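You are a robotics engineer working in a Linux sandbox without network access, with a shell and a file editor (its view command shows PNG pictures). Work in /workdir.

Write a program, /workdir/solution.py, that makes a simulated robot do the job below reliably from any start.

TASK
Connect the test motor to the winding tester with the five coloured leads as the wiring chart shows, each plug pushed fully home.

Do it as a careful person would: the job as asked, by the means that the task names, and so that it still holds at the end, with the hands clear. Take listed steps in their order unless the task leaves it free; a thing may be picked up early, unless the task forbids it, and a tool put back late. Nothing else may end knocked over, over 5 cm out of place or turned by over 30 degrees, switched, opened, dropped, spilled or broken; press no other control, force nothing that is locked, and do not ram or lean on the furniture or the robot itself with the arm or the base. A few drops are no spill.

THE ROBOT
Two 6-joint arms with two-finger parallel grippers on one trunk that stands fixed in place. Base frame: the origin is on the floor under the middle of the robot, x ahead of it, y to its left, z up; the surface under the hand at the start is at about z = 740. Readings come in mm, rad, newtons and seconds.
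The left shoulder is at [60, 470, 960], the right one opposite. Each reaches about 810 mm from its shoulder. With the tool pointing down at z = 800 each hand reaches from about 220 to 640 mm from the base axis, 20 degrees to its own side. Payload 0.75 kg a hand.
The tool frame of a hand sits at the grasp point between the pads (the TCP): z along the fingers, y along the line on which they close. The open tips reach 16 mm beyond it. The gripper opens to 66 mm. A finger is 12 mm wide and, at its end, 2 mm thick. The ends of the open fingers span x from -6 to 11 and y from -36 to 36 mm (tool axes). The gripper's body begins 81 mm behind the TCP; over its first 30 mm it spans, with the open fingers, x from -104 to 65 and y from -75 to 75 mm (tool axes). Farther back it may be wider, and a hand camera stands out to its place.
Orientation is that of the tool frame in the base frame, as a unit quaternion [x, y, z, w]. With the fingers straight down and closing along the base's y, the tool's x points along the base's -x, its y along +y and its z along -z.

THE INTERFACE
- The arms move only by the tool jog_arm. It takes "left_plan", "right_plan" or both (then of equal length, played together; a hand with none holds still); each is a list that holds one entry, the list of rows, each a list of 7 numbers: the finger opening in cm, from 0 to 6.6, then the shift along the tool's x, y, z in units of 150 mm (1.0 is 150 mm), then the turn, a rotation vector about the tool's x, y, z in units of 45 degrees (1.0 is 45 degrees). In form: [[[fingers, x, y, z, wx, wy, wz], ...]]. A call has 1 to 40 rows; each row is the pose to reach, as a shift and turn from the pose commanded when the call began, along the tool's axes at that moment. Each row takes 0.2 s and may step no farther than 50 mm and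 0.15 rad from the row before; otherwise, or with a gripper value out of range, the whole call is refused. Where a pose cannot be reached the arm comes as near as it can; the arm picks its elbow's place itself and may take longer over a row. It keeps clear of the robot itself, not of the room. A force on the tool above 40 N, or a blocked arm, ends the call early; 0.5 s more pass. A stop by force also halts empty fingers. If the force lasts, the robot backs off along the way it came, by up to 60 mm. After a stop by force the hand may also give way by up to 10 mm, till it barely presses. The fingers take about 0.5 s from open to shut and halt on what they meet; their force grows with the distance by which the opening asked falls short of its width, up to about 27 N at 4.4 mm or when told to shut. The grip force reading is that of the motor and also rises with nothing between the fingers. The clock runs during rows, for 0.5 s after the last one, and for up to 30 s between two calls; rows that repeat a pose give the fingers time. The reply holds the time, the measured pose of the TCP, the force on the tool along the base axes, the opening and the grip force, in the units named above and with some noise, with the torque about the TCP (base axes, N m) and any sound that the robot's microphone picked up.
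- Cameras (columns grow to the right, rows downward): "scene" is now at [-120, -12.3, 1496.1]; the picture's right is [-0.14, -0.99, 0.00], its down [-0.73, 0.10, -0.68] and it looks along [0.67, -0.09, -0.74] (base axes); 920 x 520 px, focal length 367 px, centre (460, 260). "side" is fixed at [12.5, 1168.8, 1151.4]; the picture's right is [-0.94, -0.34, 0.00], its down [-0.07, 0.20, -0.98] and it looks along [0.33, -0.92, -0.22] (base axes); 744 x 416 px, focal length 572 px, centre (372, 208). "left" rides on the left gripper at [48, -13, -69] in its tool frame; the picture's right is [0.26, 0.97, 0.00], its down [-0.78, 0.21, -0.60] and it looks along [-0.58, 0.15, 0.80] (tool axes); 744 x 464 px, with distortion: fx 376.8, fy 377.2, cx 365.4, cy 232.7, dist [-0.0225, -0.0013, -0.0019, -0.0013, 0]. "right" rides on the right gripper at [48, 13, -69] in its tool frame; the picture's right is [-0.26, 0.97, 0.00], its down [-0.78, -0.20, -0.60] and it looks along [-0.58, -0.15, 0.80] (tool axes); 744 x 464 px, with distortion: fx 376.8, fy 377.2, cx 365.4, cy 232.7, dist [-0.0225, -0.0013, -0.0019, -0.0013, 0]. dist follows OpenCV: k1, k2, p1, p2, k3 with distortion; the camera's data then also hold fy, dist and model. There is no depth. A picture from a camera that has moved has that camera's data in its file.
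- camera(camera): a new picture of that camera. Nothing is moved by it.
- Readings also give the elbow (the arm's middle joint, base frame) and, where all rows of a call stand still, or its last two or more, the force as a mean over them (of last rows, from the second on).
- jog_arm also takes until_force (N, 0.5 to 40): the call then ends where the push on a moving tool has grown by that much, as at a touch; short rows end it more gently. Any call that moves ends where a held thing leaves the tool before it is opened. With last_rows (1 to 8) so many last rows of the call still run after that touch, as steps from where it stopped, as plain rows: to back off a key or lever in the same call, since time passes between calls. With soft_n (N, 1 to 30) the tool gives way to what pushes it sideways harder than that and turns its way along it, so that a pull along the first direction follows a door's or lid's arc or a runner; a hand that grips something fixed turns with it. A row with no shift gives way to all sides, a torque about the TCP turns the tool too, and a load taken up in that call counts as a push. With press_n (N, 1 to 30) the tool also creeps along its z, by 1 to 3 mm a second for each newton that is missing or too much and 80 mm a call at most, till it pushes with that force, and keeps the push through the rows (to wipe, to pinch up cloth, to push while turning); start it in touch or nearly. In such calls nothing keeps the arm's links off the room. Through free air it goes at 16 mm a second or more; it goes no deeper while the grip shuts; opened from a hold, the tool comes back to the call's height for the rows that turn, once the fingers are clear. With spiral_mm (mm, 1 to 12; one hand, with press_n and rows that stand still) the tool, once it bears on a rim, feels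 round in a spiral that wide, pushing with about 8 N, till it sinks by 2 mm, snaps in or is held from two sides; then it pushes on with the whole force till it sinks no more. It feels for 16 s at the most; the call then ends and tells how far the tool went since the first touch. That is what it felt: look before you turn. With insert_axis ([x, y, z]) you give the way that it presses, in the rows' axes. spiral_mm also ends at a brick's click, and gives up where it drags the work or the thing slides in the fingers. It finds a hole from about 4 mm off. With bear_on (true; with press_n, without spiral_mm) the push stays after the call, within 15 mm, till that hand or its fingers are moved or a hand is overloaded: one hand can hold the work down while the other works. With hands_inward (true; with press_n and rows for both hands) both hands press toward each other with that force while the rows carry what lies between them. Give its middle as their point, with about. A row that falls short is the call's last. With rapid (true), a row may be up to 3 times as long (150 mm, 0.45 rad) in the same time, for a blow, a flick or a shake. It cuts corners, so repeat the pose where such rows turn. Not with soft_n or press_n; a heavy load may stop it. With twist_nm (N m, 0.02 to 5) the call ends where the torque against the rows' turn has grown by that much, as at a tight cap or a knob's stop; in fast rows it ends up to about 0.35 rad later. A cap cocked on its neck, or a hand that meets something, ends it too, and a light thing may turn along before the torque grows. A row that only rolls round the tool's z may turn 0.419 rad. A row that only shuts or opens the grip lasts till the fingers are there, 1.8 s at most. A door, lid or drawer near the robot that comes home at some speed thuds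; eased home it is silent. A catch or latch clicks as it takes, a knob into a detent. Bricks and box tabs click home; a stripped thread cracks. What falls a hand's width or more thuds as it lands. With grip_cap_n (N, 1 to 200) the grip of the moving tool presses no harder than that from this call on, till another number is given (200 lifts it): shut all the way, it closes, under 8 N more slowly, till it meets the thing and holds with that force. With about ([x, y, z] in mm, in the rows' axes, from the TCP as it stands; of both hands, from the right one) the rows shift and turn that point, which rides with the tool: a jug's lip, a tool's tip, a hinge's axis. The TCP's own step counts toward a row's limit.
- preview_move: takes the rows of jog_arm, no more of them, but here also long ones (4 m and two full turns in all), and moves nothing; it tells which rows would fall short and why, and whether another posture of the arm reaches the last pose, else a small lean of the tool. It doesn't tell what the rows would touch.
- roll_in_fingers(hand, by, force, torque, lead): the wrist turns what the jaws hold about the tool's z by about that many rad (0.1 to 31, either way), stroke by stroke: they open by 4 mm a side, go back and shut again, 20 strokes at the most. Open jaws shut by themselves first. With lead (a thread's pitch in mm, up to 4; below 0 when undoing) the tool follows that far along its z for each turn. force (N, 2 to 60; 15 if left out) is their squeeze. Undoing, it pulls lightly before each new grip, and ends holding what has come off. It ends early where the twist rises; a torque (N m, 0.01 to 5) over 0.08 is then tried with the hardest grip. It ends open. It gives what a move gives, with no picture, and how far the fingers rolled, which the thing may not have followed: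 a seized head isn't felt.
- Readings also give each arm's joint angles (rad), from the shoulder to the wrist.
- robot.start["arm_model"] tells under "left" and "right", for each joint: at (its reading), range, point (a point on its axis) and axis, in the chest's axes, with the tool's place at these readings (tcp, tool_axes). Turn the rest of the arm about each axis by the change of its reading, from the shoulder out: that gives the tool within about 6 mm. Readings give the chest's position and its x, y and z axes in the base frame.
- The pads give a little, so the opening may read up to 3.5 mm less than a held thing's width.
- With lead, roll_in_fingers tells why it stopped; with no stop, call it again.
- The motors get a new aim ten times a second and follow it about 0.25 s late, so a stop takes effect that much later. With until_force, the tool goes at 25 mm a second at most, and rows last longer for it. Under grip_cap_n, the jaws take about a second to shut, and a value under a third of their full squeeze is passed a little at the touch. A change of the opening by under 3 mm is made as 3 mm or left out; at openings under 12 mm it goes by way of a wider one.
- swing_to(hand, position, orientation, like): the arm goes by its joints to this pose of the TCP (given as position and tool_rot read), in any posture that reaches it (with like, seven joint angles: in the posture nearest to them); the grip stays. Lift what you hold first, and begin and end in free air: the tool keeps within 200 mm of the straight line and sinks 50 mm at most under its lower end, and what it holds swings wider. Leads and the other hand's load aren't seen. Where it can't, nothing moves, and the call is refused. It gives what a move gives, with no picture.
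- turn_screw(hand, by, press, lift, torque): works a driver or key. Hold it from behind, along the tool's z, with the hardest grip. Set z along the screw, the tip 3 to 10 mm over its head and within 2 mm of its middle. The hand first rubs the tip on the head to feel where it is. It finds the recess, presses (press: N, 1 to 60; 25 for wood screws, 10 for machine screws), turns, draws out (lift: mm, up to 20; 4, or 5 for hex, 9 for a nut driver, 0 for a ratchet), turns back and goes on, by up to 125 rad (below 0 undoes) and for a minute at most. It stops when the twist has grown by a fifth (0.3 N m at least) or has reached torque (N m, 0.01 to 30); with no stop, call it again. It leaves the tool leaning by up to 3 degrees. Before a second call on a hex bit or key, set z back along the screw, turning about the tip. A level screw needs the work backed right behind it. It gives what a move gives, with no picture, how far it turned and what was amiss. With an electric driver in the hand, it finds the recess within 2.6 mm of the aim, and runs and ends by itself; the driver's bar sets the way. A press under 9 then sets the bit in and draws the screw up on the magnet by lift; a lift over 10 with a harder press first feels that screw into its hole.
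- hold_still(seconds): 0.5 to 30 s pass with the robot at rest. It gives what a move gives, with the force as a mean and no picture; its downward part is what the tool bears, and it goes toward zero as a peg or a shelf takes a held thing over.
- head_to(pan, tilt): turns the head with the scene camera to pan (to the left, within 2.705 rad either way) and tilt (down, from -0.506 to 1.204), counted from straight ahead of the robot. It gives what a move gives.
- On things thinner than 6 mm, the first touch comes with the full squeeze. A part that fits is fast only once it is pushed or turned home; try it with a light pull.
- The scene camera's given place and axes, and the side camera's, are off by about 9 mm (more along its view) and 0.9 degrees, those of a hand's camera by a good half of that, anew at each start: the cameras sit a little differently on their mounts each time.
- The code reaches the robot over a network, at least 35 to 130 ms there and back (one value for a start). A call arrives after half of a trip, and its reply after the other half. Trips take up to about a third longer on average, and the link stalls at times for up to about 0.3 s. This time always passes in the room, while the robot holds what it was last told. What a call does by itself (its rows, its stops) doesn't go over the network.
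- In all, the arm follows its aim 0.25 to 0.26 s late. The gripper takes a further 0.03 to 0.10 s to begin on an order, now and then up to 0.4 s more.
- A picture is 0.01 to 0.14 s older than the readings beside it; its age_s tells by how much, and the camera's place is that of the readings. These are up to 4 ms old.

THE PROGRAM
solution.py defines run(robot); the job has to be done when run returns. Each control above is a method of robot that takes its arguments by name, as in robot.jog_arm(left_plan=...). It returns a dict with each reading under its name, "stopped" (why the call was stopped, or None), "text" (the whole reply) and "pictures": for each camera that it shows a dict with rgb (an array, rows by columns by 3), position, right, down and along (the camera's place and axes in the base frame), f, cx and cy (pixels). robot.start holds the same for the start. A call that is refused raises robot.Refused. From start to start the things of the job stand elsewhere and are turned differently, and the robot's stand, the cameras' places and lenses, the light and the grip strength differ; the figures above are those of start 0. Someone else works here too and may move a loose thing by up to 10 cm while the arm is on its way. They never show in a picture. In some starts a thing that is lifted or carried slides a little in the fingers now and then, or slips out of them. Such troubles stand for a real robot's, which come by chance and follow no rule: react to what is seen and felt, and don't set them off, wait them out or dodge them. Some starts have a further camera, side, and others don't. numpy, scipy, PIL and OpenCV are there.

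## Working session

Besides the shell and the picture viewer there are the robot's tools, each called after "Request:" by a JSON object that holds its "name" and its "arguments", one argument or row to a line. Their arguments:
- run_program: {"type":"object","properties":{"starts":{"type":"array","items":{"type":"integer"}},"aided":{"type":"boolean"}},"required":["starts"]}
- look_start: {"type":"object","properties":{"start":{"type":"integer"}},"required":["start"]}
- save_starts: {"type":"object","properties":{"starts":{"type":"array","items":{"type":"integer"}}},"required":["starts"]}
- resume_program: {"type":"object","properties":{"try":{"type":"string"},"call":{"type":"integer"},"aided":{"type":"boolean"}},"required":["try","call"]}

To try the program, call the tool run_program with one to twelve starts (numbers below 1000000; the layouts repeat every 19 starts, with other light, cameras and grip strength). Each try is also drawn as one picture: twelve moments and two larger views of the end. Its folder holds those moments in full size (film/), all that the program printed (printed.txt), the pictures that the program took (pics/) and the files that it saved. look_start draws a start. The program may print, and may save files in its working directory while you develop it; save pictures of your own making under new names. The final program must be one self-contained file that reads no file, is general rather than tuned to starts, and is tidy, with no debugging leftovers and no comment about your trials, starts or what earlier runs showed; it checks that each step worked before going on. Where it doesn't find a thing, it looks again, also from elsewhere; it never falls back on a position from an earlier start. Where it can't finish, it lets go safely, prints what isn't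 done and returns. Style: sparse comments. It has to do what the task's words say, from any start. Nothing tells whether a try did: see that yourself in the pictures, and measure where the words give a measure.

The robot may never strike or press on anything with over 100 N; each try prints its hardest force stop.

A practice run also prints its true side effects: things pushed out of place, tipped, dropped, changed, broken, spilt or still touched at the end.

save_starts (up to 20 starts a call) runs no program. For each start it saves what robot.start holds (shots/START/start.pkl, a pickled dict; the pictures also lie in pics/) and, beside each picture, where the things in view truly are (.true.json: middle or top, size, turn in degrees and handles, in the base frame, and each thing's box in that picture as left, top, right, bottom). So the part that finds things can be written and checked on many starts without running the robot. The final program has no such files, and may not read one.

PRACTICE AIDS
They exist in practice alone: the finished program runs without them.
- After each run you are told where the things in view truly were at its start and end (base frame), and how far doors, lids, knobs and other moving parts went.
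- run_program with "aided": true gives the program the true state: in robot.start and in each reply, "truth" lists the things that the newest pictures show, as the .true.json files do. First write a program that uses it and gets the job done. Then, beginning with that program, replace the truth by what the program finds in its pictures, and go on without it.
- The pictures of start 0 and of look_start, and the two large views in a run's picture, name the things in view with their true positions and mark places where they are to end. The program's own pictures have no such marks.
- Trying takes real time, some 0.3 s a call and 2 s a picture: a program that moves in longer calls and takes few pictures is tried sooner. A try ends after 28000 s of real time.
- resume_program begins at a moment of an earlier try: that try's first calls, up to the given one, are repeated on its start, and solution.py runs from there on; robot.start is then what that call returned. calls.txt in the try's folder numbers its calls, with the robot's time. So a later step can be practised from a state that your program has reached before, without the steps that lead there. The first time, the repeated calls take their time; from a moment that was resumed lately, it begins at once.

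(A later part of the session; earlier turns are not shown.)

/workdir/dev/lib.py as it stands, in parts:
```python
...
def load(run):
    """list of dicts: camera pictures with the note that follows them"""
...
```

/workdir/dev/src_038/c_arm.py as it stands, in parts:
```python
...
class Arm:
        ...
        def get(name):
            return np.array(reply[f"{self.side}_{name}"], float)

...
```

```bash
cd /workdir; cat src/i_work.py
```

```text
LOOKOUTS = [(370, 400, 90), (370, 270, 90), (430, 330, 60), (330, 130, 60), (400, 40, 30), (300, 330, 110)]


class Trouble(Exception):
    """A step did not work."""


class Hand:
    """One arm with its camera: it takes the plugs on its side to its panel."""

    def __init__(self, robot, side, panel, panels):
        self.arm = Arm(robot, side)
        self.eye = Eye(self.arm)
        self.sign, self.panel, self.panels = self.arm.sign, panel, panels
        self.lying, self.mistaken = {}, []
        self.held = self.taken_from = None

    def solids(self, length=70):
        return [solid for panel in self.panels if panel.pose is not None for solid in panel.solids(length=length)]

    def screens(self, colour):
        """What might be taken for a loose plug of that colour: the boxes, and the lead's other plug if that is in."""
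        return [solid for panel in self.panels if panel.pose is not None
                for solid in panel.solids([name for other, name in panel.plugged.items() if other == colour])]

    def go(self, *poses, **options):
        if not self.arm.move(*poses, **options):
            raise Trouble("the arm was stopped")

    def travel(self, *choices):
        """Go to the first of these poses that is within reach."""
        q = next((q for q in (posture(self.arm.kin, pose) for pose in choices) if q is not None), None)
        if q is None:
            raise Trouble("a place is out of reach")
        if not self.arm.follow([q]):
            raise Trouble("the arm was stopped")

    def lookout(self, x, y, yaw=90, z=1070):
        return frame([x, self.sign * y, z], attitude(self.sign * np.radians(yaw), LEAN))

    def park(self, afresh=False):
        self.arm.opening = 66.0
        self.travel(self.lookout(370, 400))
        if afresh:
            self.arm.swing(self.lookout(370, 400))

    def rise(self):
        self.go(up(max(0, 880 - self.arm.pose[2, 3])) @ self.arm.pose, pace=25)

    def survey(self, wanted):
        """Look over the bench from one place after another, till these plugs have been seen."""
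        scores = {}
        self.arm.opening = 66.0
        for count, (x, y, yaw) in enumerate(LOOKOUTS):
            self.travel(*(self.lookout(x, y, yaw - less) for less in (0, 20, 40)))
            shot = self.eye.look()
            for colour in wanted:
                ruled_out = [(pose, (-50, -12, -8), (5, 12, 8)) for name, pose in self.mistaken if name == colour]
                mask = veil(shot, self.screens(colour) + ruled_out)
                score, pose = spot_plug(shot, colour, frame([398, self.sign * (y + 30), LYING]), 230, mask)
                note(self, "survey", colour=colour, score=score, plug=pose)  #dev
                if score > scores.get(colour, 0.5):
                    scores[colour], self.lying[colour] = score, pose
            if count and all(scores.get(colour, 0) > 0.7 for colour in wanted):
                break

    def sight(self, colour, plug, close):
        """Find a lying plug where it was, or, unless close by, anywhere around; gives the picture, or None."""
        shot = self.eye.look()
        score, pose = spot_plug(shot, colour, plug, 30 if close else 130, veil(shot, self.screens(colour)), 24 if close else 180)
        fits = [fit_lying(shot, colour, start) for start in [pose] * (score > 0.35) + [plug] * close]
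        fit = max((f for f in fits if tinted(shot, colour, f.pose) > 0.45), key=lambda f: f.count, default=None)
        note(self, "sight", colour=colour, score=score, plug=plug, fit=fit)  #dev
        if fit is None or fit.share < 0.3:
            self.lying.pop(colour, None)
            return None
        self.lying[colour] = on_bench(shot, fit.pose)
        return shot

    def inspect(self, colour):
        """Hover over a plug and see how it lies. A spot that does not bear a close look is left out of the next survey."""
        for _ in range(5):
            if colour not in self.lying:
                self.survey([colour])
            if colour not in self.lying:
                if not self.mistaken:
                    break
                self.mistaken = []
                continue
            plug = self.lying.pop(colour)
            self.mistaken = self.mistaken[-2:] + [(colour, plug)]
            yaw = np.clip(self.sign * heading(plug) if abs(wrap(heading(plug) - self.sign)) < 1.6 else 1.2, 0.3, 1.9)
            self.arm.opening = 66.0
            self.travel(*(yawed([*middle(plug)[:2], LYING + 125], self.sign * (yaw + change)) @ frame([-28, 0, 0], attitude(0, LEAN))
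                          for change in (0, -0.25, 0.25, -0.5, 0.5, -0.8, -1.2, -1.6)))
            shot = self.sight(colour, plug, close=False)
            if shot is not None:
                self.mistaken.pop()
                if np.linalg.norm(middle(self.lying[colour]) - middle(plug)) < 25:
                    return self.lying[colour], Ground(shot, colour, self.lying[colour])
        self.mistaken = []
        raise Trouble(f"the {colour} plug cannot be found")

    def can_take(self, plug, grasp, margin, length=70):
        points = apply(plug, grasp.points)
        return (clearance(points, self.solids(length) + [TRUNK]) > margin
                and all(posture(self.arm.kin, grasp.at(plug, z)) is not None for z in (0, 110)))

    def can_follow(self, first, *poses):
        """Whether the wrist gets from pose to pose by the short way round."""
        q = posture(self.arm.kin, first)
        for pose in poses:
            q, miss = self.arm.kin.solve(pose, q)
            if miss > 0.5:
                return False
        return True

    def plan_take(self, plug, ground, caution):
        """The firm grasp, rolled a little if that makes room, or None."""
        opening, offset = ground.straddle()
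        grasps = [Grasp(opening, offset)] + [Grasp(min(opening, 24), offset / 2, roll=roll) for roll in (0.12, -0.12)]
        return next((grasp for grasp in grasps if self.can_take(plug, grasp, 10 + caution)), None)

    def plan_shift(self, plug, ground, crowded, caution):
        """Another grasp, high enough to pass over cables if crowded, and a place from which the plug can then be taken firmly."""
        opening, offset = ground.straddle()

        def grasp_for(yaw, roll, lean, back=0):
            return Grasp(min(opening, 22 if roll else 24), offset * (roll == 0), np.radians(lean), np.radians(roll), yaw,
                         (4.5 if crowded else 0.5) * (roll == 0), back)

        rolls, leans = (0, 14, -14, 27, -27, 34, -34), (8, 0, -12, 20, 32)
        usual = [grasp_for(yaw, roll, lean) for yaw in (0, np.pi) for roll in rolls[:5] for lean in leans[:5 if yaw else 3]]
        awkward = [grasp_for(yaw, roll, lean, back) for roll in rolls for back in (0, 9) for yaw in (0, np.pi) for lean in leans]
        places = ground.places(self.sign)
        for grasps, margin, room, length in ((usual, 12, 25, 70), (usual, 12, 12, 70), (usual, 4, 12, 70),
                                             (awkward, 10, 12, BODY + RELIEF), (awkward, 3, 12, BODY + RELIEF)):
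            grasps = [grasp for grasp in grasps if self.can_take(plug, grasp, margin + caution, length)]
            roomy = (place for place in places if self.can_take(place, FIRM, room + caution))
            for place in islice(roomy, 120 if grasps else 0):
                for grasp in grasps:
                    onward = [FIRM.at(place), FIRM.at(place, 135)] if grasp.pose[0, 0] > 0 else []
                    if self.can_take(place, grasp, margin) and self.can_follow(grasp.at(plug), grasp.at(place), *onward):
                        return grasp, place
        return None, None

    def lower(self, plug, grasp, heights=(6.0, 2.0, -0.3, -0.8)):
        """Sink till the fingertips are at the bench; False where the tool stays off the grasp."""
        for height in heights:
            self.go(grasp.at(plug, height), pace=10, free=height > 3)
            miss = apply(inv(plug), self.arm.pose[:3, 3]) - grasp.pose[:3, 3]
            note(self, "down", miss=miss)  #dev
            if miss[2] < heights[-1] + 1.6 or self.arm.force[2] > 7 + max(height, 0):
                break
        if self.arm.force[2] > 9:
            self.go(grasp.at(plug, miss[2] + 0.5), pace=10, free=False)
        return miss[2] < 8.5 and abs(miss[1]) < 5

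    def take(self, colour, grasp):
        self.arm.opening = 50.0
        self.travel(grasp.at(self.lying[colour], 110))
        for height, opening in ((36, 50.0), (18, 36.0)):
            self.arm.opening = opening
            self.go(grasp.at(self.lying[colour], height))
            if self.sight(colour, self.lying[colour], close=True) is None:
                raise Trouble(f"the {colour} plug is not where it was")
            if clearance(apply(self.lying[colour], grasp.points), self.solids(BODY + RELIEF)) <= 0:
                raise Trouble(f"the {colour} plug lies too close to a box")
        self.arm.grip(grasp.opening)
        if not self.lower(self.lying[colour], grasp):
            raise Trouble(f"something kept the fingers from the {colour} plug")
        self.pinch(colour, grasp)

    def pinch(self, colour, grasp):
        """Shut the fingers on a plug and lift it."""
        arm, plug = self.arm, self.lying[colour]
        self.taken_from = up((arm.pose - grasp.at(plug))[2, 3]) @ plug, grasp
        arm.grip(0.0)
        self.held = inv(arm.pose) @ plug
        self.held[1, 3] -= apply(self.held, [-16, 0, 0])[1]
        self.go(grasp.at(plug, 25), pace=12)
        if self.feel(colour, self.eye.look()) < 0.3 or arm.gap > 15.6:
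            raise Trouble(f"the {colour} plug sits badly in the fingers")

    def feel(self, colour, shot, slipped=True, free=True):
        """Check that the plug is still in the fingers, and see how it sits there; gives how well the picture agrees."""
        if self.arm.gap < 9:
            note(self, "lost", colour=colour)  #dev
            self.lying.pop(colour, None)
            raise Trouble(f"the {colour} plug is not in the fingers")
        guess = inv(self.eye.mount) @ self.held
        fit = fit_held(shot, colour, guess, slipped)
        if fit.share < 0.6 and not slipped:
            fit = max(fit, fit_held(shot, colour, guess, True), key=lambda f: f.share)
        if fit.share < 0.5 and free:
            fit = max(fit, fit_tipped(shot, colour, guess), key=lambda f: f.share + 0.1 * (f is fit))
        note(self, "feel", colour=colour, fit=fit, guess=guess)  #dev
        if fit.share > 0.3:
            self.held = self.eye.mount @ fit.pose
        return fit.share

    def check_grip(self, colour, leeway=1.5):
        plug = FIRM.pose @ self.held
        if not -6 < plug[0, 3] < 8 * leeway or abs(plug[2, 0]) > 0.2 or apply(plug, [-16, 0, 0])[2] < -3.5 * leeway:
            raise Trouble(f"the {colour} plug is not held well enough")

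    def lay(self, colour, place, opening):
        """Set the held plug down there and loosen the fingers."""
        origin, grasp = self.taken_from
        place = up((origin - place)[2, 3]) @ place
        self.go(grasp.at(place, 25))
        self.lower(place, grasp)
        self.lying[colour] = level(self.arm.pose @ (inv(grasp.pose) if self.held is None else self.held))
        self.arm.grip(opening)
        self.held = None

    def regrip(self, colour, grasp):
        """Lean over to the firm grasp with the plug loosely between the fingers, so that its lead cannot swing it back."""
        caged = Grasp(self.arm.opening)
        plug = self.lying[colour] = up((self.arm.pose @ inv(grasp.pose) - self.lying[colour])[2, 3] - 1) @ self.lying[colour]
        start = self.arm.pose
        change = untwist(inv(start) @ caged.at(plug, 2))
        for share in (0.33, 0.67, 1):
            self.go(start @ twist(share * change), pace=10, free=False)
        if self.sight(colour, plug, close=True) is None:
            return False
        crept = apply(inv(plug), middle(self.lying[colour])) + [BODY / 2, 0, 0]
        note(self, "crept", crept=crept, yaw=float(wrap(heading(self.lying[colour]) - heading(plug))))  #dev
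        self.lying[colour] = plug @ frame(crept)
        if np.linalg.norm(crept[:2]) > 14 or not self.lower(self.lying[colour], caged, (1.5, -0.3, -0.8)):
            return False
        self.pinch(colour, caged)
        return True

    def put_back(self, colour):
        """Lay whatever the fingers hold where it came from, and lift the hand."""
        if self.arm.opening == 0 and self.arm.gap > 6:
            plug, grasp = self.taken_from
            if np.linalg.norm(self.arm.pose[:3, 3] - grasp.at(plug, 25)[:3, 3]) > 40:
                self.rise()
                self.travel(grasp.at(plug, 120), grasp.at(plug, 100))
            self.lay(colour, plug, grasp.opening)
        self.held = None
        self.arm.grip(max(self.arm.opening, 24))
        self.rise()

    def pull_from(self, colour, spot):
        """The pull on a spot of cable that takes its plug from the boxes, or from the bench's edge, into the open."""
        along = min(295 - spot[0, 3], 0) if self.lying.get(colour, spot)[0, 3] > 320 else max(410 - spot[0, 3], 0)
        return np.array([along, -self.sign * max(0.3 * abs(along), 100 - abs(along)), 0])

    def find_stretch(self, colour):
        """Where to nip a lead: near its plug or, if that is not to be seen, near where the lead could hide it."""
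        plug = self.lying.get(colour, frame([430, self.panel.pose[1, 3], LYING]))
        fixed = [solid for panel in self.panels if colour in panel.plugged for solid in panel.plugs([panel.plugged[colour]])]
        self.arm.opening = 66.0
        for x, inward, yaw in ((min(plug[0, 3] - 60, 430), 20, 80), (330, 20, 50), (380, 150, 60)):
            self.travel(*(self.lookout(x, max(self.sign * plug[1, 3] - inward, 20), yaw - less) for less in (0, 20, 40, 60)))
            spots = Ground(self.eye.look(), colour, plug).stretches(200 + inward)
            if colour not in self.lying:
                spots.sort(key=lambda spot: min(clearance(spot[None, :3, 3], self.panel.solids()), 4 * (spot[0, 3] - 240)))
            for spot in spots:
                for way in (spot, spot @ frame(PINCH) @ turn([0, 0, np.pi]) @ frame(-PINCH)):
                    if (clearance(way[None, :3, 3], fixed) > 90 and self.can_take(way, NIP, 12)
                            and self.can_follow(NIP.at(way), NIP.at(frame(self.pull_from(colour, way)) @ way))):
                        return way
        return None

    def tow(self, colour):
        """Draw a plug that is hidden or boxed in out into the open by its cable; False if there is nowhere to nip it."""
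        spot = self.find_stretch(colour)
        note(self, "tow", colour=colour, plug=spot)  #dev
        if spot is None:
            return False
        self.arm.opening = 50.0
        self.travel(NIP.at(spot, 110))
        for height in (60, 24):
            self.go(NIP.at(spot, height))
            spot = next((pose for pose in Ground(self.eye.look(), colour, spot).stretches(36) if self.can_take(pose, NIP, 4)), None)
            note(self, "tow", colour=colour, plug=spot)  #dev
            if spot is None:
                raise Trouble(f"the {colour} cable cannot be reached")
        self.arm.grip(NIP.opening)
        self.lower(spot, NIP, np.arange(9, -10, -3))
        spot = up((self.arm.pose - NIP.at(spot))[2, 3]) @ spot
        pull, self.taken_from = self.pull_from(colour, spot), (spot, NIP)
        self.lying.pop(colour, None)
        self.arm.grip(0.0)
        for share in np.linspace(0, 1, 6):
            self.go(NIP.at(frame(share * pull) @ spot, 22), pace=12)
            note(self, "down", miss=[share, self.arm.gap])  #dev
            if np.linalg.norm(self.arm.force) > 14:
                break
        self.arm.grip(24.0)
        self.rise()
        return True

    def hoist(self, colour):
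        """Lift the held plug, well clear of the bench's edge; False if another lead's cable comes up with it."""
        start, before = self.taken_from[0], colour_maps(self.eye.look())
        inward = frame([max(0, 350 - start[0, 3]), 0, 0]) @ start
        start = inward if self.can_take(inward, FIRM, 6) else start
        self.go(FIRM.at(start, 45), FIRM.at(start @ frame([-25, 0, 0]), 135))
        shot, plug = self.eye.look(), self.arm.pose @ self.held
        behind = veil(shot, [(plug, (-58, -12, -8), (-30, 12, 0))]) & ~veil(shot, [(plug, (-38, -9, -6), (0, 9, 8))])
        caught = [cv2.erode(np.uint8(colour_maps(shot)[name] > 0.5), np.ones((9, 9))) & behind
                  & cv2.dilate(np.uint8(before[name] > 0.5), np.ones((25, 25))) for name in TINTS if name != colour]
        note(self, "hoist", caught=int(np.sum(caught)))  #dev
        return np.sum(caught) < 40

    def shift(self, colour, grasp, place):
        """Carry a plug to a better place; True if it could be taken firmly there at once."""
        note(self, "shift", plug=self.lying[colour], place=place, grasp=grasp.pose)  #dev
        self.take(colour, grasp)
        self.lay(colour, place, 19.0)
        return grasp.pose[0, 0] > 0 and self.regrip(colour, grasp)

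    def fetch(self, colour, caution):
        """Take a plug firmly and lift it; one that lies awkwardly is first carried or towed to a better place."""
        shifted, tangled, tows = False, False, 0
        for _ in range(8):
            plug, ground = self.inspect(colour)
            crowded = tangled or ground.crowded()
            grasp = self.plan_take(plug, ground, caution) if shifted or not crowded else None
            note(self, "ground", room=ground.room(), covered=ground.covered(), crowded=crowded)  #dev
            grasp, place = (grasp, None) if grasp else self.plan_shift(plug, ground, crowded, caution)
            if grasp is None or ground.covered() and tows < 2:
                if not self.tow(colour) and grasp is None:
                    break
                tows += 1
                continue
            if place is None:
                self.take(colour, grasp)
            shifted, tangled = True, False
            if place is None or self.shift(colour, grasp, place):
                self.check_grip(colour, min(1 + caution / 10, 1.4))
                if self.hoist(colour):
                    return
                shifted, tangled = False, True
            self.put_back(colour)
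        raise Trouble(f"the {colour} plug could not be got clear")

    def aimed(self, socket, roll, tip, rise=0.0):
        """The tool pose that holds the plug on a socket's axis with its tip that deep."""
        held = FIRM.pose @ (inv(FIRM.pose) if self.held is None else self.held)
        x = held[:3, 0]
        y = unit(np.cross([0, 0, 1], x))
        return socket @ turn([roll, 0, 0]) @ frame([tip - PIN, 0, rise]) @ inv(frame(held[:3, 3], np.c_[x, y, np.cross(x, y)])) @ FIRM.pose

    def choose_roll(self, name):
        """The roll about a socket's axis that suits the arm best."""
        socket, options = self.panel.pose @ self.panel.socket(name), []
        for roll in self.sign * np.radians(np.arange(-45, 31, 5)):
            pose = self.aimed(socket, roll, PIN)
            q = posture(self.arm.kin, pose)
            if q is not None and posture(self.arm.kin, self.aimed(socket, roll, -35, 120)) is not None:
                near = clearance(apply(pose, hull(24)), self.panel.plugs(names=set(self.panel.plugged.values()) - {name}))
                options.append(((roll / 0.5) ** 2 + 7 * max(0, 0.5 - q[4]) + 14 * max(0, q[1] - 1.05) + max(0, 3 - near), roll))
        if not options:
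            raise Trouble(f"socket {name} is out of reach")
        return min(options)[1]

    def needs_free(self, name):
        """The sockets whose plugs would be in the fingers' way at this one."""
        points = apply(self.aimed(self.panel.pose @ self.panel.socket(name), self.choose_roll(name), PIN), hull(24))
        return {other for other in self.panel.kind["sockets"] if other != name and clearance(points, self.panel.plugs(names=[other])) < 3}

    def look_down(self, name, reach):
        """Find the panel within reach (mm) of its known place, from above a socket; gives the picture and the fit."""
        panel = self.panel
        socket = panel.pose @ panel.socket(name)
        above = self.aimed(socket, self.choose_roll(name), -35, 120)

        def off_row(pose):
            return abs(unit(apply(inv(pose @ self.eye.mount), socket[:3, 3]))[1] + 0.36)

        self.travel(*sorted((above @ turn([0, tilt, 0]) for tilt in np.arange(0, 0.33, 0.04)), key=off_row))
        shot = self.eye.look()
        pose, _ = panel.search(shot, panel.pose, (reach, reach, 10, 0.12), 3, self.in_hand())
        fit = panel.track(shot, pose, 7, self.in_hand())
        note(self, "view", fit=fit, panel=panel.pose)  #dev
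        return shot, fit

    def view_panel(self, name):
        """A picture of the panel from above a socket. A panel that has moved is first found anew from its middle."""
        panel, centre = self.panel, self.panel.kind["sockets"][2]
        for at, reach in ((name, 60), (centre, 60), (centre, 60), (name, 18)):
            shot, fit = self.look_down(at, reach)
            found = fit.share > 0.45 and fit.count > 100
            stayed = np.linalg.norm((shot.pose @ fit.pose - panel.pose)[:2, 3]) < (15 if reach > 18 else 22)
            if found and (stayed or at == centre):
                panel.pose = shot.pose @ fit.pose
                if stayed and at == name and fit.share > 0.55:
                    panel.known = True
                    return shot
            elif at == centre:
                break
        panel.known = False
        raise Trouble(f"the {panel.name} is not where it was")

    def seating(self, shot, colour, name):
        """How far a plug stands out of its socket (mm), or None where it is not there."""
        model, guess = plug_edges(colour), inv(shot.pose) @ self.panel.pose @ self.panel.socket(name)
        start = nudge(shot, model, guess @ frame([-7, 0, 0]), lattice((10, 41), (1, 3), None, (0.26, 2)), 1.5, shot.fingers)
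        fit = Fit(shot, model, start, [2, 1, 0.7, 0.3, 0.02, 0.02], (3, 2.5), shot.fingers)
        out = self.panel.kind["seat"] - (inv(guess) @ fit.pose)[0, 3]
        note(self, "check", colour=colour, fit=fit, out=out, tint=tinted(shot, colour, fit.pose))  #dev
        return out if fit.share > 0.3 and tinted(shot, colour, fit.pose) > 0.4 else None

    def in_hand(self):
        if self.held is None:
            return []
        plug = self.arm.pose @ self.held
        return [(plug, (-BODY, -8, -8), (0.5, 8, 8)), (plug, (0, -2.6, -2.6), (PIN + 0.5, 2.6, 2.6))]
```

```bash
cd /workdir; cat src/z_run.py; cat dev/ed.py; cat build.py
```

```text
# The wiring chart: each lead's socket on the tester and on the motor.
CHART = {"red": ("L1", "U"), "yellow": ("L2", "V"), "blue": ("L3", "W"), "black": ("T", "PTC"), "green": ("E", "PE")}
ATTEMPTS = 10


class Job:
    """One end of one lead."""

    def __init__(self, hand, colour, name):
        self.hand, self.panel, self.colour, self.name = hand, hand.panel, colour, name
        self.failures, self.insertion = 0, None
        self.needs_free, self.in_way = hand.needs_free(name), Counter()

    @property
    def done(self):
        return self.colour in self.panel.home

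    def size_up(self):
        """See which other leads lie in the way of the plug."""
        ground = self.hand.inspect(self.colour)[1]
        self.in_way = Counter({ground.cover(): 2}) + Counter({ground.neighbour(): 1.5 * ground.crowded()})
        note(self.hand, "size", way=dict(self.in_way))  #dev

    def harm(self, later):
        """How much it hinders the work to do this job before another one on the same panel."""
        harm = 10 * (self.name in later.needs_free) + 4 * max(0, self.failures // 2 - later.failures // 2)
        if later.colour in self.hand.lying:
            ahead, aside, _ = apply(inv(self.panel.pose @ self.panel.socket(self.name)), middle(self.hand.lying[later.colour]))
            harm += self.in_way[later.colour]
            harm += 1.5 * (ahead > -200 and abs(aside) < 45 or ahead > -130 and abs(aside) < 80) + 3.5 * (ahead > -130 and abs(aside) < 45)
        return harm

    def seen_home(self):
        """See whether the plug is home, from two places if need be. One that is hidden counts only if it was heard to snap in."""
        hand, panel, insertion = self.hand, self.panel, self.insertion
        hand.arm.opening = 66.0
        panel.home.discard(self.colour)
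        for last, name in enumerate((self.name, panel.kind["sockets"][1 if self.name == panel.kind["sockets"][2] else 2])):
            shot = hand.view_panel(name)
            out = hand.seating(shot, self.colour, self.name)
            if out is not None:
                insertion.out = out
            elif panel.vacant(shot, self.name):
                del panel.plugged[self.colour]
                raise Trouble(f"the {self.colour} plug is out of its socket")
            if (out is not None or last and insertion.snapped) and insertion.out < (3.5 if insertion.snapped else 2.3):
                panel.home.add(self.colour)
                break
        return self.done

    def check(self):
        if not self.seen_home():
            raise Trouble(f"the {self.colour} plug is not seen to be home")

    def attempt(self):
        if self.colour not in self.panel.plugged:
            if self.colour not in self.hand.lying:
                self.hand.tow(self.colour)
            self.hand.fetch(self.colour, 2.5 * (self.failures % 5))
            self.insertion = Insertion(self.hand, self.colour, self.name)
            self.insertion.insert()
        elif self.seen_home():
            return
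        else:
            self.insertion.push_again()
        self.check()


def find_panel(robot, hand):
    """Spot a hand's panel with the head's camera, and make sure of it from close by."""
    panel = hand.panel
    for pan in (None, 0.0, 0.3, -0.3):
        if pan is not None:
            robot.head_to(pan=pan, tilt=0.8)
        scene = Shot(robot.camera(camera="scene")["pictures"]["scene"])
        pose, score = panel.search(scene, frame([540, hand.sign * 140, SOCKET_HEIGHT]), (130, 240, 0, 0.42), 1.5)
        note(hand, "scene", score=score, plug=pose)  #dev
        if score > 0.15:
            panel.pose = pose
            try:
                hand.view_panel(panel.kind["sockets"][2])
            except Trouble as trouble:
                print(trouble)
            hand.park()
        if panel.known:
            return
    raise Trouble(f"the {panel.name} cannot be found")


def next_job(jobs):
    """The job to do now: the earliest in the list, half-done leads first, unless another order does less harm."""
    begun = {job.colour for job in jobs if job.done}
    left = sorted((job for job in jobs if not job.done and job.failures < ATTEMPTS),
                  key=lambda job: (job.failures // 2, job.colour not in begun))
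    firsts = []
    for hand in {job.hand for job in left}:
        orders = permutations([job for job in left if job.hand is hand])
        firsts.append(min(orders, key=lambda order: sum(a.harm(b) for a, b in combinations(order, 2)))[0])
    return min(firsts, key=left.index, default=None)


def recover(robot, job):
    """Lay down what the hand holds and get it clear."""
    for tries in range(4):
        try:
            if tries > 1:
                job.hand.arm.grip(30.0)
            job.hand.put_back(job.colour)
            return job.hand.park(afresh=True)
        except (Trouble, robot.Refused) as trouble:
            print(f"{job.name}: {trouble}")
    raise Trouble("an arm cannot get clear")


def carry_out(robot, job, step, park=True):
    note(job.hand, "job", colour=job.colour, name=job.name, needs=job.needs_free)  #dev
    if not job.panel.known:
        find_panel(robot, job.hand)
    try:
        step()
        if park:
            job.hand.park()
    except (Trouble, robot.Refused) as trouble:
        print(f"{job.name}: {trouble}")
        note(job.hand, "trouble", why=str(trouble))  #dev
        job.failures += 1
        recover(robot, job)


def prepare(robot, hands):
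    """Find the boxes and the plugs; gives the jobs in the order that keeps the waiting plugs on the bench and uncovered."""
    for hand in hands:
        hand.arm.swing(hand.lookout(370, 400))
        hand.eye.look()
    for hand in hands:
        find_panel(robot, hand)
    for hand in hands:
        hand.survey(list(CHART))
        hand.park()
    jobs = [Job(hand, colour, name) for colour in CHART for hand, name in zip(hands, CHART[colour])]

    def place(hand, colour):
        return hand.lying[colour][:3, 3] if colour in hand.lying else np.array([380, hand.sign * 250, LYING])

    def rank(job):
        lead = np.mean([place(hand, job.colour)[0] for hand in hands])
        if lead < 330:
            return lead, place(job.hand, job.colour)[0]
        other = next(hand for hand in hands if hand is not job.hand)
        drag = np.linalg.norm(apply(job.panel.pose @ job.panel.socket(job.name), [-100, 0, 0]) - place(other, job.colour))
        return -lead if lead > 400 else lead, drag

    return sorted(jobs, key=rank)


def work(robot, hands, jobs):
    sized_up = set()
    while job := next_job(jobs):
        if job not in sized_up and job.colour not in job.panel.plugged:
            sized_up.add(job)
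            carry_out(robot, job, job.size_up)
            continue
        sized_up.clear()
        carry_out(robot, job, job.attempt)
        mate = next(other for other in jobs if other.colour == job.colour and other is not job)
        if job.done and mate.colour not in mate.panel.plugged:
            sized_up.add(mate)
            carry_out(robot, mate, mate.size_up)
        if next_job(jobs) is None:
            for hand in hands:
                for job in jobs:
                    if job.hand is hand and job.done:
                        carry_out(robot, job, job.check, park=False)
                hand.park()


def run(robot):
    robot = Tap(robot)  #dev
    panels = [Panel(TESTER), Panel(MOTOR)]
    hands = [Hand(robot, side, panel, panels) for side, panel in zip(("left", "right"), panels)]
    robot.hands = hands  #dev
    try:
        jobs = prepare(robot, hands)
        jobs = pick(jobs)  #dev
        work(robot, hands, jobs)
    except (Trouble, robot.Refused) as trouble:
        print(f"Giving up: {trouble}")
    missing = [f"{colour} to {panel.name} {name}" for colour, names in CHART.items()
               for panel, name in zip(panels, names) if colour not in panel.home]
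    print("Not done: " + ", ".join(missing) if missing else "All ten plugs are home.")
def sub(p,a,b,n=1):
    p='/workdir/src/'+p; s=open(p).read(); assert s.count(a)>=1,(p,a); open(p,'w').write(s.replace(a,b,n))
def cut(p,a,b,new):
    p='/workdir/src/'+p; s=open(p).read(); i=s.index(a); j=s.index(b,i) if b else len(s); open(p,'w').write(s[:i]+new+s[j:])
import sys,glob
parts=[open(f).read() for f in sorted(glob.glob('/workdir/src/[a-z]_*.py'))]
dev=len(sys.argv)>1
text='\n\n'.join(parts)
if dev: text+='\n\n'+open('/workdir/dev/log.py').read()+''.join(open(f).read() for f in sys.argv[2:])
else: text=''.join(l for l in text.splitlines(True) if not l.rstrip().endswith('#dev'))
open('/workdir/solution.py','w').write(text)
compile(text,'solution.py','exec')
```

```bash
cd /workdir; cat src/g_panel.py src/j_insert.py; cat dev/bk4.py
```

```text
# A panel's frame lies in its middle socket, x into the box and z up. Sockets are named from left to right.
SOCKET_HEIGHT, PITCH = 781.0, 40.0
TESTER = {"name": "tester", "sockets": ("L1", "L2", "L3", "T", "E"), "disc": 10.55, "seat": 1.5, "face": (118.9, -40.3, 33.85),
          "steps": np.array([(0.2, 1, 1), (0, 0.15, 1), (1, 0.7, 0.2), (1, 1, 1), (1, 0.35, 0.8)]), "bench": (-1, -0.3, -0.7),
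          "solids": [((0, -120, -60), (170, 120, 35)), ((95, -120, 0), (170, 120, 84))]}
MOTOR = {"name": "motor", "sockets": ("V", "U", "PE", "W", "PTC"), "disc": 10.7, "seat": -0.4, "face": (108.4, -40.0, 33.6),
         "steps": -np.ones((5, 3)), "bench": (0.6, 1, 0.7),
         "solids": [((0, -110, -60), (50, 110, 35)), ((45, -125, -60), (180, 115, 100))]}
SOCKET_Y = PITCH * np.arange(2.0, -3, -1)


def ring(radius, count):
    angles = (np.arange(count) + 0.5) * 2 * np.pi / count
    return radius * np.c_[np.zeros(count), np.cos(angles), np.sin(angles)]


def panel_edges(kind):
    """Edge rows of a panel: the rims of its discs, and the outline of its box."""
    rows = []
    for y, want in zip(SOCKET_Y, kind["steps"]):
        rim = ring(kind["disc"], 40)
        rows.append(np.c_[rim + [0, y, 0], unit(np.cross([1, 0, 0], rim)), np.tile([*want, 1.0], (len(rim), 1))])
    half, low, top = kind["face"]
    sides = [[(0, half, low + 6), (0, half, top - 3)], [(3, half, top), (35, half, top)],
             [(35, -half, top), (3, -half, top)], [(0, -half, top - 3), (0, -half, low + 6)]]
    for ends, want, weight in (([[(0, 8 - half, low), (0, half - 8, low)]], kind["bench"], 0.4), (sides, kind["bench"], 0.5),
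                               ([[(0, half - 8, top), (0, 8 - half, top)]], (0, 0, 0), 0.1)):
        points, tangents = outline(ends, 4)
        rows.append(np.c_[points, tangents, np.tile([*want, weight], (len(points), 1))])
    return np.vstack(rows)


def veil(shot, solids):
    """Mask of the fingers and of these boxes, each a pose with its lowest and highest corner."""
    mask = shot.fingers.copy()
    for pose, low, high in solids:
        seen = apply(inv(shot.pose) @ pose, np.stack(np.meshgrid(*zip(low, high)), -1).reshape(-1, 3))
        if seen[:, 2].min() > 10:
            cv2.fillConvexPoly(mask, cv2.convexHull(np.round(shot.project(seen)).astype(np.int32)), 255)
    return mask


class Panel:
    """A box with five sockets. plugged maps colours to sockets; home holds the colours that were seen fully in."""

    def __init__(self, kind):
        self.kind, self.name, self.rows = kind, kind["name"], panel_edges(kind)
        self.pose, self.known, self.plugged, self.home = None, False, {}, set()

    def socket(self, name):
        return frame([0, SOCKET_Y[self.kind["sockets"].index(name)], 0])

    def plugs(self, names=None, length=70):
        """Boxes round the plugs in these sockets, with their cables as far as that length from the panel."""
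        return [(self.pose @ self.socket(name), low, high) for name in (self.plugged.values() if names is None else names)
                for low, high in (((-BODY, -8, -8), (0, 8, 8)), ((-length, -4, -8), (-BODY, 4, 4)))]

    def solids(self, names=None, length=70):
        return [(self.pose, low, high) for low, high in self.kind["solids"]] + self.plugs(names, length)

    def edges(self, eye):
        """The panel's edges that show from eye; from afar, the box's sides and the seated plugs count too."""
        half, afar = self.kind["face"][0], eye[2] > 175
        rows = self.rows[(np.abs(self.rows[:, 1]) < half - 1) | afar & (np.sign(self.rows[:, 1]) * eye[1] < half - 8)]
        seated = []
        for colour, name in self.plugged.items():
            centre = self.socket(name)[:3, 3] + [self.kind["seat"], 0, 0]
            start, ray = rows[:, :3] - centre, eye - rows[:, :3]
            nearest = start + ray * np.maximum(-(start * ray)[:, 1:].sum(1) / (ray[:, 1:] ** 2).sum(1), 0)[:, None]
            rows = rows[(np.linalg.norm(nearest[:, 1:], axis=1) > RADIUS + 1.5) | (nearest[:, 0] < -70)]
            if afar and colour in self.home:
                points, tangents, want, weight = plug_edges(colour)(eye - centre)
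                seated.append(np.c_[points + centre, tangents, want, weight * 0.5][want.any(1) & (points[:, 0] < -3)][::3])
        rows = np.vstack([rows, *seated])
        return rows[:, :3], rows[:, 3:6], rows[:, 6:9], rows[:, 9]

    def track(self, shot, pose, slack, hidden=()):
        """Fit the panel near a pose that may be off by slack (mm)."""
        mask, guess = veil(shot, hidden), inv(shot.pose) @ pose
        start = guess
        for size in (slack, 1.5):
            angle = min(0.008 * size, 0.04)
            offsets = lattice((size, 13), (size, 9), (size * (size > 4), 3), (angle, 3), None, (angle, 5))
            start = nudge(shot, self.edges, start, offsets, 2.5, mask)
        return Fit(shot, self.edges, guess, np.repeat([slack, 0.006 * slack], 3), (4, 3, 3), mask, start)

    def search(self, shot, pose, reach, across, hidden=()):
        """The best match to the panel within reach (x, y, z, yaw) of a pose, and its score."""
        mask, view = veil(shot, hidden), inv(shot.pose) @ pose
        offsets = lattice(*((size, 1 + int(2 * size / step)) for size, step in zip(reach, (3, 4, 10))))
        found, score = max((match(shot, self.edges, view @ turn([0, 0, yaw]), offsets, across, mask)
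                            for yaw in np.linspace(-reach[3], reach[3], 1 + int(50 * reach[3]))), key=lambda result: result[1])
        return shot.pose @ found, score

    def vacant(self, shot, name):
        """Whether the lower rim of a socket shows, which a plug would hide."""
        rim = ring(self.kind["disc"], 40)[27:33]
        uv, normal = edge_normals(shot, inv(shot.pose) @ self.pose @ self.socket(name), rim, unit(np.cross([1, 0, 0], rim)))
        want = np.tile(self.kind["steps"][self.kind["sockets"].index(name)], (len(rim), 1))
        offset, strength = find_edges(shot, uv, normal, 3, want)
        return ((np.abs(offset) < 1.5) & (strength > 0.25)).sum() >= 5
SEATED = 1.7
MAX_LAG = 77.0
ROCKING = [(0, 0), (0, 1), (0, -1), (0, 1), (0, -1), (0, 0)]


class Insertion:
    """Brings the plug in a hand into a socket, by the hand's camera."""

    def __init__(self, hand, colour, name):
        self.hand, self.arm, self.colour, self.name = hand, hand.arm, colour, name
        self.offset = hand.panel.socket(name)
        self.bias, self.felt, self.tip = np.zeros(3), np.zeros(3), np.array([-35.0, 0, 120])
        self.blind, self.doubts, self.snapped, self.out = 0, 0, False, PIN

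    def look(self, slack=3):
        hand = self.hand
        shot = hand.eye.look()
        free = self.tip[0] < -3
        self.doubts = self.doubts + 1 if hand.feel(self.colour, shot, False, free) < 0.48 else 0
        if self.doubts > 1 and free:
            raise Trouble(f"the {self.colour} plug sits badly in the fingers")
        fit = hand.panel.track(shot, self.panel, 6 if self.blind else slack, hand.in_hand())
        self.blind = 0 if fit.share > 0.35 else self.blind + 1
        if not self.blind:
            self.panel = shot.pose @ fit.pose
        self.tip = apply(inv(self.panel @ self.offset) @ self.arm.pose @ hand.held, [PIN, 0, 0])
        note(hand, "aim", fit=fit, tip=self.tip, panel=self.panel, name=self.name)  #dev

    def goal(self, tip, rise=0.0):
        return self.hand.aimed(self.panel @ self.offset @ frame(self.bias), self.roll, tip, rise)

    def approach(self):
        shot = self.hand.view_panel(self.name)
        self.panel, self.roll = self.hand.panel.pose, self.hand.choose_roll(self.name)
        self.hand.feel(self.colour, shot)
        for tip, rise in ((-20, 45), (-11, 0)):
            self.hand.check_grip(self.colour)
            self.hand.go(self.goal(tip, rise))
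            self.look(6)

    def align(self):
        """Creep up to the socket till the tip is on its axis."""
        for k in range(12):
            self.hand.check_grip(self.colour)
            self.hand.go(self.goal(-10 if self.tip[0] > -3 else -6.5 if self.tip[0] < -8 else min(self.tip[0] + 3.2, -1.5)), pace=10)
            self.look()
            if self.blind > 3:
                raise Trouble(f"socket {self.name} cannot be seen")
            if not self.blind and self.tip[0] > -4.5 and self.off_axis(self.bias) < 1 + 0.08 * k:
                return

    def off_axis(self, bias):
        return np.linalg.norm((self.tip - bias)[1:])

    def wound(self, tip, force, rock):
        """The joint aim for that depth and tilt, wound up to push along the axis with that force."""
        arm, axis = self.arm, self.panel[:3, 0]
        pin = self.panel @ self.offset @ turn([self.roll, 0, 0]) @ frame([8, 0, 0])
        q = arm.kin.solve(pin @ turn(np.radians([*rock, 0])) @ inv(pin) @ self.goal(tip), arm.q)[0]
        pose, J = arm.kin.jacobian(q)
        way = np.linalg.lstsq(J, np.r_[axis, 0, 0, 0], rcond=None)[0] * (1 if force >= 0 else -1)
        rest = q + arm.sag + (arm.band[1] - arm.sag) * np.tanh(8 * way / np.abs(way).max())
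        strain = J.T @ np.r_[axis, np.cross(pose[:3, :3] @ self.hand.held[:3, 3], axis)] / STIFFNESS
        while force > 0 and np.linalg.norm(arm.kin.pose(rest + force * strain)[:3, 3] - arm.pose[:3, 3]) > MAX_LAG:
            force -= 0.2
        return rest + force * strain

    def press(self, tip, force, rock=0.0):
        """Push, rocking the plug by that many degrees so that it does not bind."""
        arm = self.arm
        corners = [arm.aim] + [self.wound(tip, force, (a * rock, b * rock)) for a, b in (ROCKING if rock else [(0, 0)])]
        done = arm.send([q for a, b in zip(corners, corners[1:]) for q in arm.steps(a, b, 14) + [b]])
        self.snapped |= "snap" in (arm.reply.get("heard") or "")
        note(self.hand, "press", force=float(force), lag=np.linalg.norm(arm.kin.pose(arm.aim)[:3, 3] - arm.pose[:3, 3]))  #dev
        self.look()
        return done

    def sight_error(self):
        """A tip on the panel's face can seem to lie deeper or short of it only by an error along the line of sight."""
        ray = unit(self.tip - (inv(self.panel @ self.offset) @ self.arm.pose @ self.hand.eye.mount)[:3, 3])
        return ray * [0, 1, 1] * np.clip(0.7 * self.tip[0] / max(ray[0], 0.25), -3.5, 3.5)

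    def enter(self):
        """Push gently; True once the pin is in the hole."""
        force, depth = 0.0, self.tip[0]
        while depth < 3 and force < 7 and self.press(depth + 1.8, force, float(force > 2)):
            if self.tip[0] < depth + 0.6:
                force, self.felt = force + 1.5, self.sight_error()
            if self.tip[0] < 1 and min(self.off_axis(self.bias), self.off_axis(self.felt)) > 2.8:
                return False
            depth = max(depth, self.tip[0])
        return depth >= 3

    def drive(self):
        """Push harder and harder; True once the plug is home."""
        force, seated = 3.0, 0
        for k in range(14):
            depth = self.tip[0]
            done = self.press(depth + (4 if depth < 9 else 2), force, 0 if self.snapped else min(1.5 + 0.2 * k, 3))
            self.out = PIN + self.hand.panel.kind["seat"] - self.tip[0]
            if self.out < -5 or self.out > 6 and (FIRM.pose @ self.hand.held)[0, 3] < -7:
                break
            seems_home = self.out < SEATED + 1 if self.snapped else abs(self.out) < SEATED and self.off_axis(0) < 3.5
            seated = seated + 1 if seems_home else 0
            if seated > 1 or seated and self.snapped and (self.out < 0.7 or not done):
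                return True
            force = min(force + (2 if self.tip[0] < depth + 3 or force < 7 else 0), 22)
        return False

    def relax(self, unloaded):
        self.panel = unloaded
        self.arm.move(self.goal(self.tip[0]), pace=15, free=False)

    def withdraw(self):
        for force in (0, -3, -6, -9, -12):
            if self.tip[0] > 1:
                self.press(self.tip[0] - 4, force - 0.1, 1.5)
        self.hand.go(self.goal(-10), pace=8)

    def release(self):
        hand = self.hand
        self.arm.grip(24.0)
        clear = [self.goal(self.tip[0] - 3, 25), self.goal(self.tip[0] - 23, 60)]
        hand.held, hand.panel.plugged[self.colour] = None, self.name
        hand.lying.pop(self.colour, None)
        hand.go(*clear, pace=15)

    def seat(self):
        """Push the plug home and let go of it, or else draw it back; True if it is left in the socket."""
        unloaded = self.panel
        try:
            stays = self.enter() and self.drive() or self.snapped
            self.relax(unloaded)
            if not stays:
                self.withdraw()
                return False
        except Trouble:
            if self.tip[0] < 3:
                raise
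            self.relax(unloaded)
        self.release()
        return True

    def insert(self):
        self.approach()
        for lift in (0, None, None, -2, 2):
            self.bias = self.felt if lift is None else apply(turn([self.roll, 0, 0]), [0, 0, lift])
            note(self.hand, "bias", bias=self.bias)  #dev
            self.align()
            if self.seat():
                return
            self.look(6)
        raise Trouble(f"the {self.colour} plug did not go into {self.name}")

    def push_again(self):
        """Take hold of a plug that stands out of its socket, and push it home."""
        hand, out, self.snapped = self.hand, self.out, False
        self.roll, self.panel, self.tip[0] = hand.choose_roll(self.name), hand.panel.pose, PIN - out
        self.arm.opening = 32.0
        for rise in (60, 25, 8, 0):
            hand.go(self.goal(self.tip[0], rise), pace=20)
            shot = hand.eye.look()
            fit = hand.panel.track(shot, self.panel, 6)
            if fit.share > 0.35:
                self.panel = shot.pose @ fit.pose
        self.arm.grip(0.0)
        hand.held = inv(self.arm.pose) @ self.panel @ self.offset @ turn([self.roll, 0, 0]) @ frame([-out, 0, 0])
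        unloaded = self.panel
        try:
            hand.feel(self.colour, hand.eye.look(), free=False)
            self.drive()
        finally:
            self.relax(unloaded)
            self.release()
from bk2 import *
I=pickle.load(open('sights.pkl','rb'))
print([(i['run'][1:],i['n'],round(i['score'],2),round(i['share'],2)) for i in I if not i['close'] and 0.35<i['score']<0.66])
res={}
for d in D:
    sh=shot(d); model,guess=plug_edges('black'),inv(sh.pose)@d['p']
    starts=[nudge(sh,model,guess,lattice((12,21),(5,13),(6,5),None,None,(0.12,7)),2,sh.fingers),
            nudge(sh,model,guess,lattice((3,7),(1,3),(6,5),None,None,(0.08,5)),2,sh.fingers),guess]
    starts+=[guess@frame([0,y,0]) for y in(-1.2,1.2)]
    F=[Fit(sh,model,guess,[5,5,4,0.08,0.08,0.1],(4,3,2.5),sh.fingers,s) for s in starts]
    r=turn([np.pi/6,0,0]); F+=[Fit(sh,model,guess@r,[5,5,4,0.08,0.08,0.1],(4,3,2.5),sh.fingers,s@r) for s in starts[:3]]
    for f in F: f.t=tinted(sh,'black',f.pose); f.side=abs(apply(inv(d['p']),middle(on_bench(sh,f.pose)))[1]); f.pin=pin(f)
    for name,idx in (('0',[0]),('01',[0,1]),('02',[0,2]),('012',[0,1,2]),('01234',range(5)),('012r',[0,1,2,5,6,7]),('02r',[0,2,5,7]),('all',range(8))):
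        f=max((F[k] for k in idx),key=lambda f:f.count*f.t); res.setdefault(name,[]).append((f.share,f.pin,f.t,f.side))
for k,R in res.items():
    R=np.array(R); print(k,'share',np.percentile(R[:,0],[0,1,5,10,25,50]).round(2).tolist(),'pin<.4: %d'%(R[:,1]<0.4).sum(),'tint<.8: %d'%(R[:,2]<.8).sum(),'side>2.5: %d'%(R[:,3]>2.5).sum(),'last',R[-14:,0].round(2).tolist())
```

```bash
cd /workdir; ls shots | tr '\n' ' '; ls shots/1 shots/1/pics; python - <<'E'
import json,glob,os
for s in range(19):
    fs=glob.glob(f'/workdir/shots/{s}/pics/*scene*.true.json')
    if not fs: continue
    T=json.load(open(fs[0]))
    if s==0: print(json.dumps(T)[:1500])
    L=T if isinstance(T,list) else T.get('things',T)
    out=[]
    for t in L:
        n=t.get('name','')
        if 'plug' in n or 'socket' in n or 'lead' in n: continue
        p=t.get('middle') or t.get('top')
        out.append(f"{n[:14]}({p[0]:.0f},{p[1]:.0f})")
    print(s,' '.join(out))
E
```

```text
0 1 10 11 12 13 14 15 16 17 18 2 3 4 5 6 7 8 9 shots/1:
pics
start.pkl

shots/1/pics:
000_left.json
000_left.png
000_left.true.json
000_right.json
000_right.png
000_right.true.json
000_scene.json
000_scene.png
000_scene.true.json
000_side.json
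000_side.png
000_side.true.json
{"time_s": 0.0, "things": [{"name": "red test lead", "centre": [371.0, -21.0, 743.0], "corners": [[370.0, 269.0, 747.0], [373.0, -311.0, 747.0], [373.0, -311.0, 747.0], [370.0, 269.0, 747.0]], "top_z": 747.0, "box": [310, 305, 553, 334]}, {"name": "red plug", "centre": [370.0, 300.0, 747.0], "size": [16.0, 14.0, 65.0], "yaw": 0.0, "tilt": 90, "foot_top_z": [740.0, 754.0], "box": [281, 331, 311, 339]}, {"name": "red plug", "centre": [373.0, -341.0, 747.0], "size": [16.0, 14.0, 65.0], "yaw": 0.0, "tilt": 90, "foot_top_z": [740.0, 754.0], "box": [553, 301, 578, 309]}, {"name": "yellow test lead", "centre": [284.0, -42.0, 743.0], "corners": [[266.0, -332.0, 747.0], [266.0, -332.0, 747.0], [301.0, 247.0, 747.0], [301.0, 247.0, 747.0]], "top_z": 747.0, "box": [316, 343, 576, 361]}, {"name": "yellow plug", "centre": [303.0, 278.0, 747.0], "size": [16.0, 14.0, 65.0], "yaw": -4.0, "tilt": 90, "foot_top_z": [740.0, 754.0], "box": [286, 357, 316, 364]}, {"name": "yellow plug", "centre": [264.0, -362.0, 747.0], "size": [16.0, 14.0, 65.0], "yaw": -4.0, "tilt": 90, "foot_top_z": [740.0, 754.0], "box": [576, 340, 604, 347]}, {"name": "blue test lead", "centre": [429.0, -3.0, 743.0], "corners": [[417.0, -293.0, 747.0], [417.0, -293.0, 747.0], [442.0, 286.0, 747.0], [442.0, 286.0, 747.0]], "top_z": 747.0, "box": [307, 292, 541, 310]}, {"name": "blue plug", "centre": [443.0, 317.0, 747.0], "size": [16.0, 14.0, 65.0], "yaw": -2.0, "tilt": 90, "foot_top_z": [740.0, 754.0], "box": [280, 306, 307,Traceback (most recent call last):
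  File "<stdin>", line 13, in <module>
TypeError: 'NoneType' object is not subscriptable
```

```bash
cd /workdir; python - <<'E'
import json,glob,os
for s in range(19):
    fs=glob.glob(f'/workdir/shots/{s}/pics/*scene*.true.json')
    if not fs: continue
    T=json.load(open(fs[0]))
    L=T['things']
    out=[]
    for t in L:
        n=t.get('name','')
        if 'plug' in n or 'socket' in n or 'lead' in n: continue
        p=t.get('centre') or t.get('top') or [0,0]
        out.append(f"{n[:14]}({p[0]:.0f},{p[1]:.0f})")
    print(s,' '.join(out))
E
```

```text
0 test motor(636,-187)
1 test motor(628,-156)
2 winding tester(637,184)
3 test motor(595,-103)
4 test motor(599,-152)
5 winding tester(630,145)
6 test motor(642,-159)
7 test motor(608,-203)
8 test motor(600,-27)
9 test motor(631,-120)
10 test motor(645,-191)
11 test motor(611,-247)
12 winding tester(613,101)
13 test motor(635,-61)
14 winding tester(637,56)
15 test motor(608,-149)
16 winding tester(621,10)
17 test motor(599,-172)
18 winding tester(603,176)
```

```bash
cd /workdir; python - <<'E'
import cv2,numpy as np
ims=[]
for s in range(19):
    im=cv2.imread(f'shots/{s}/pics/000_scene.png')[90:400,120:800]
    im=cv2.resize(im,None,fx=0.66,fy=0.66,interpolation=cv2.INTER_AREA)
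    cv2.putText(im,str(s),(4,16),0,0.6,(0,0,255),2)
    ims.append(im)
ims.append(np.zeros_like(ims[0]))
cv2.imwrite('view/a.png',np.vstack([np.hstack(ims[i:i+4]) for i in range(0,20,4)]))
E
```

```text
(no output)
```

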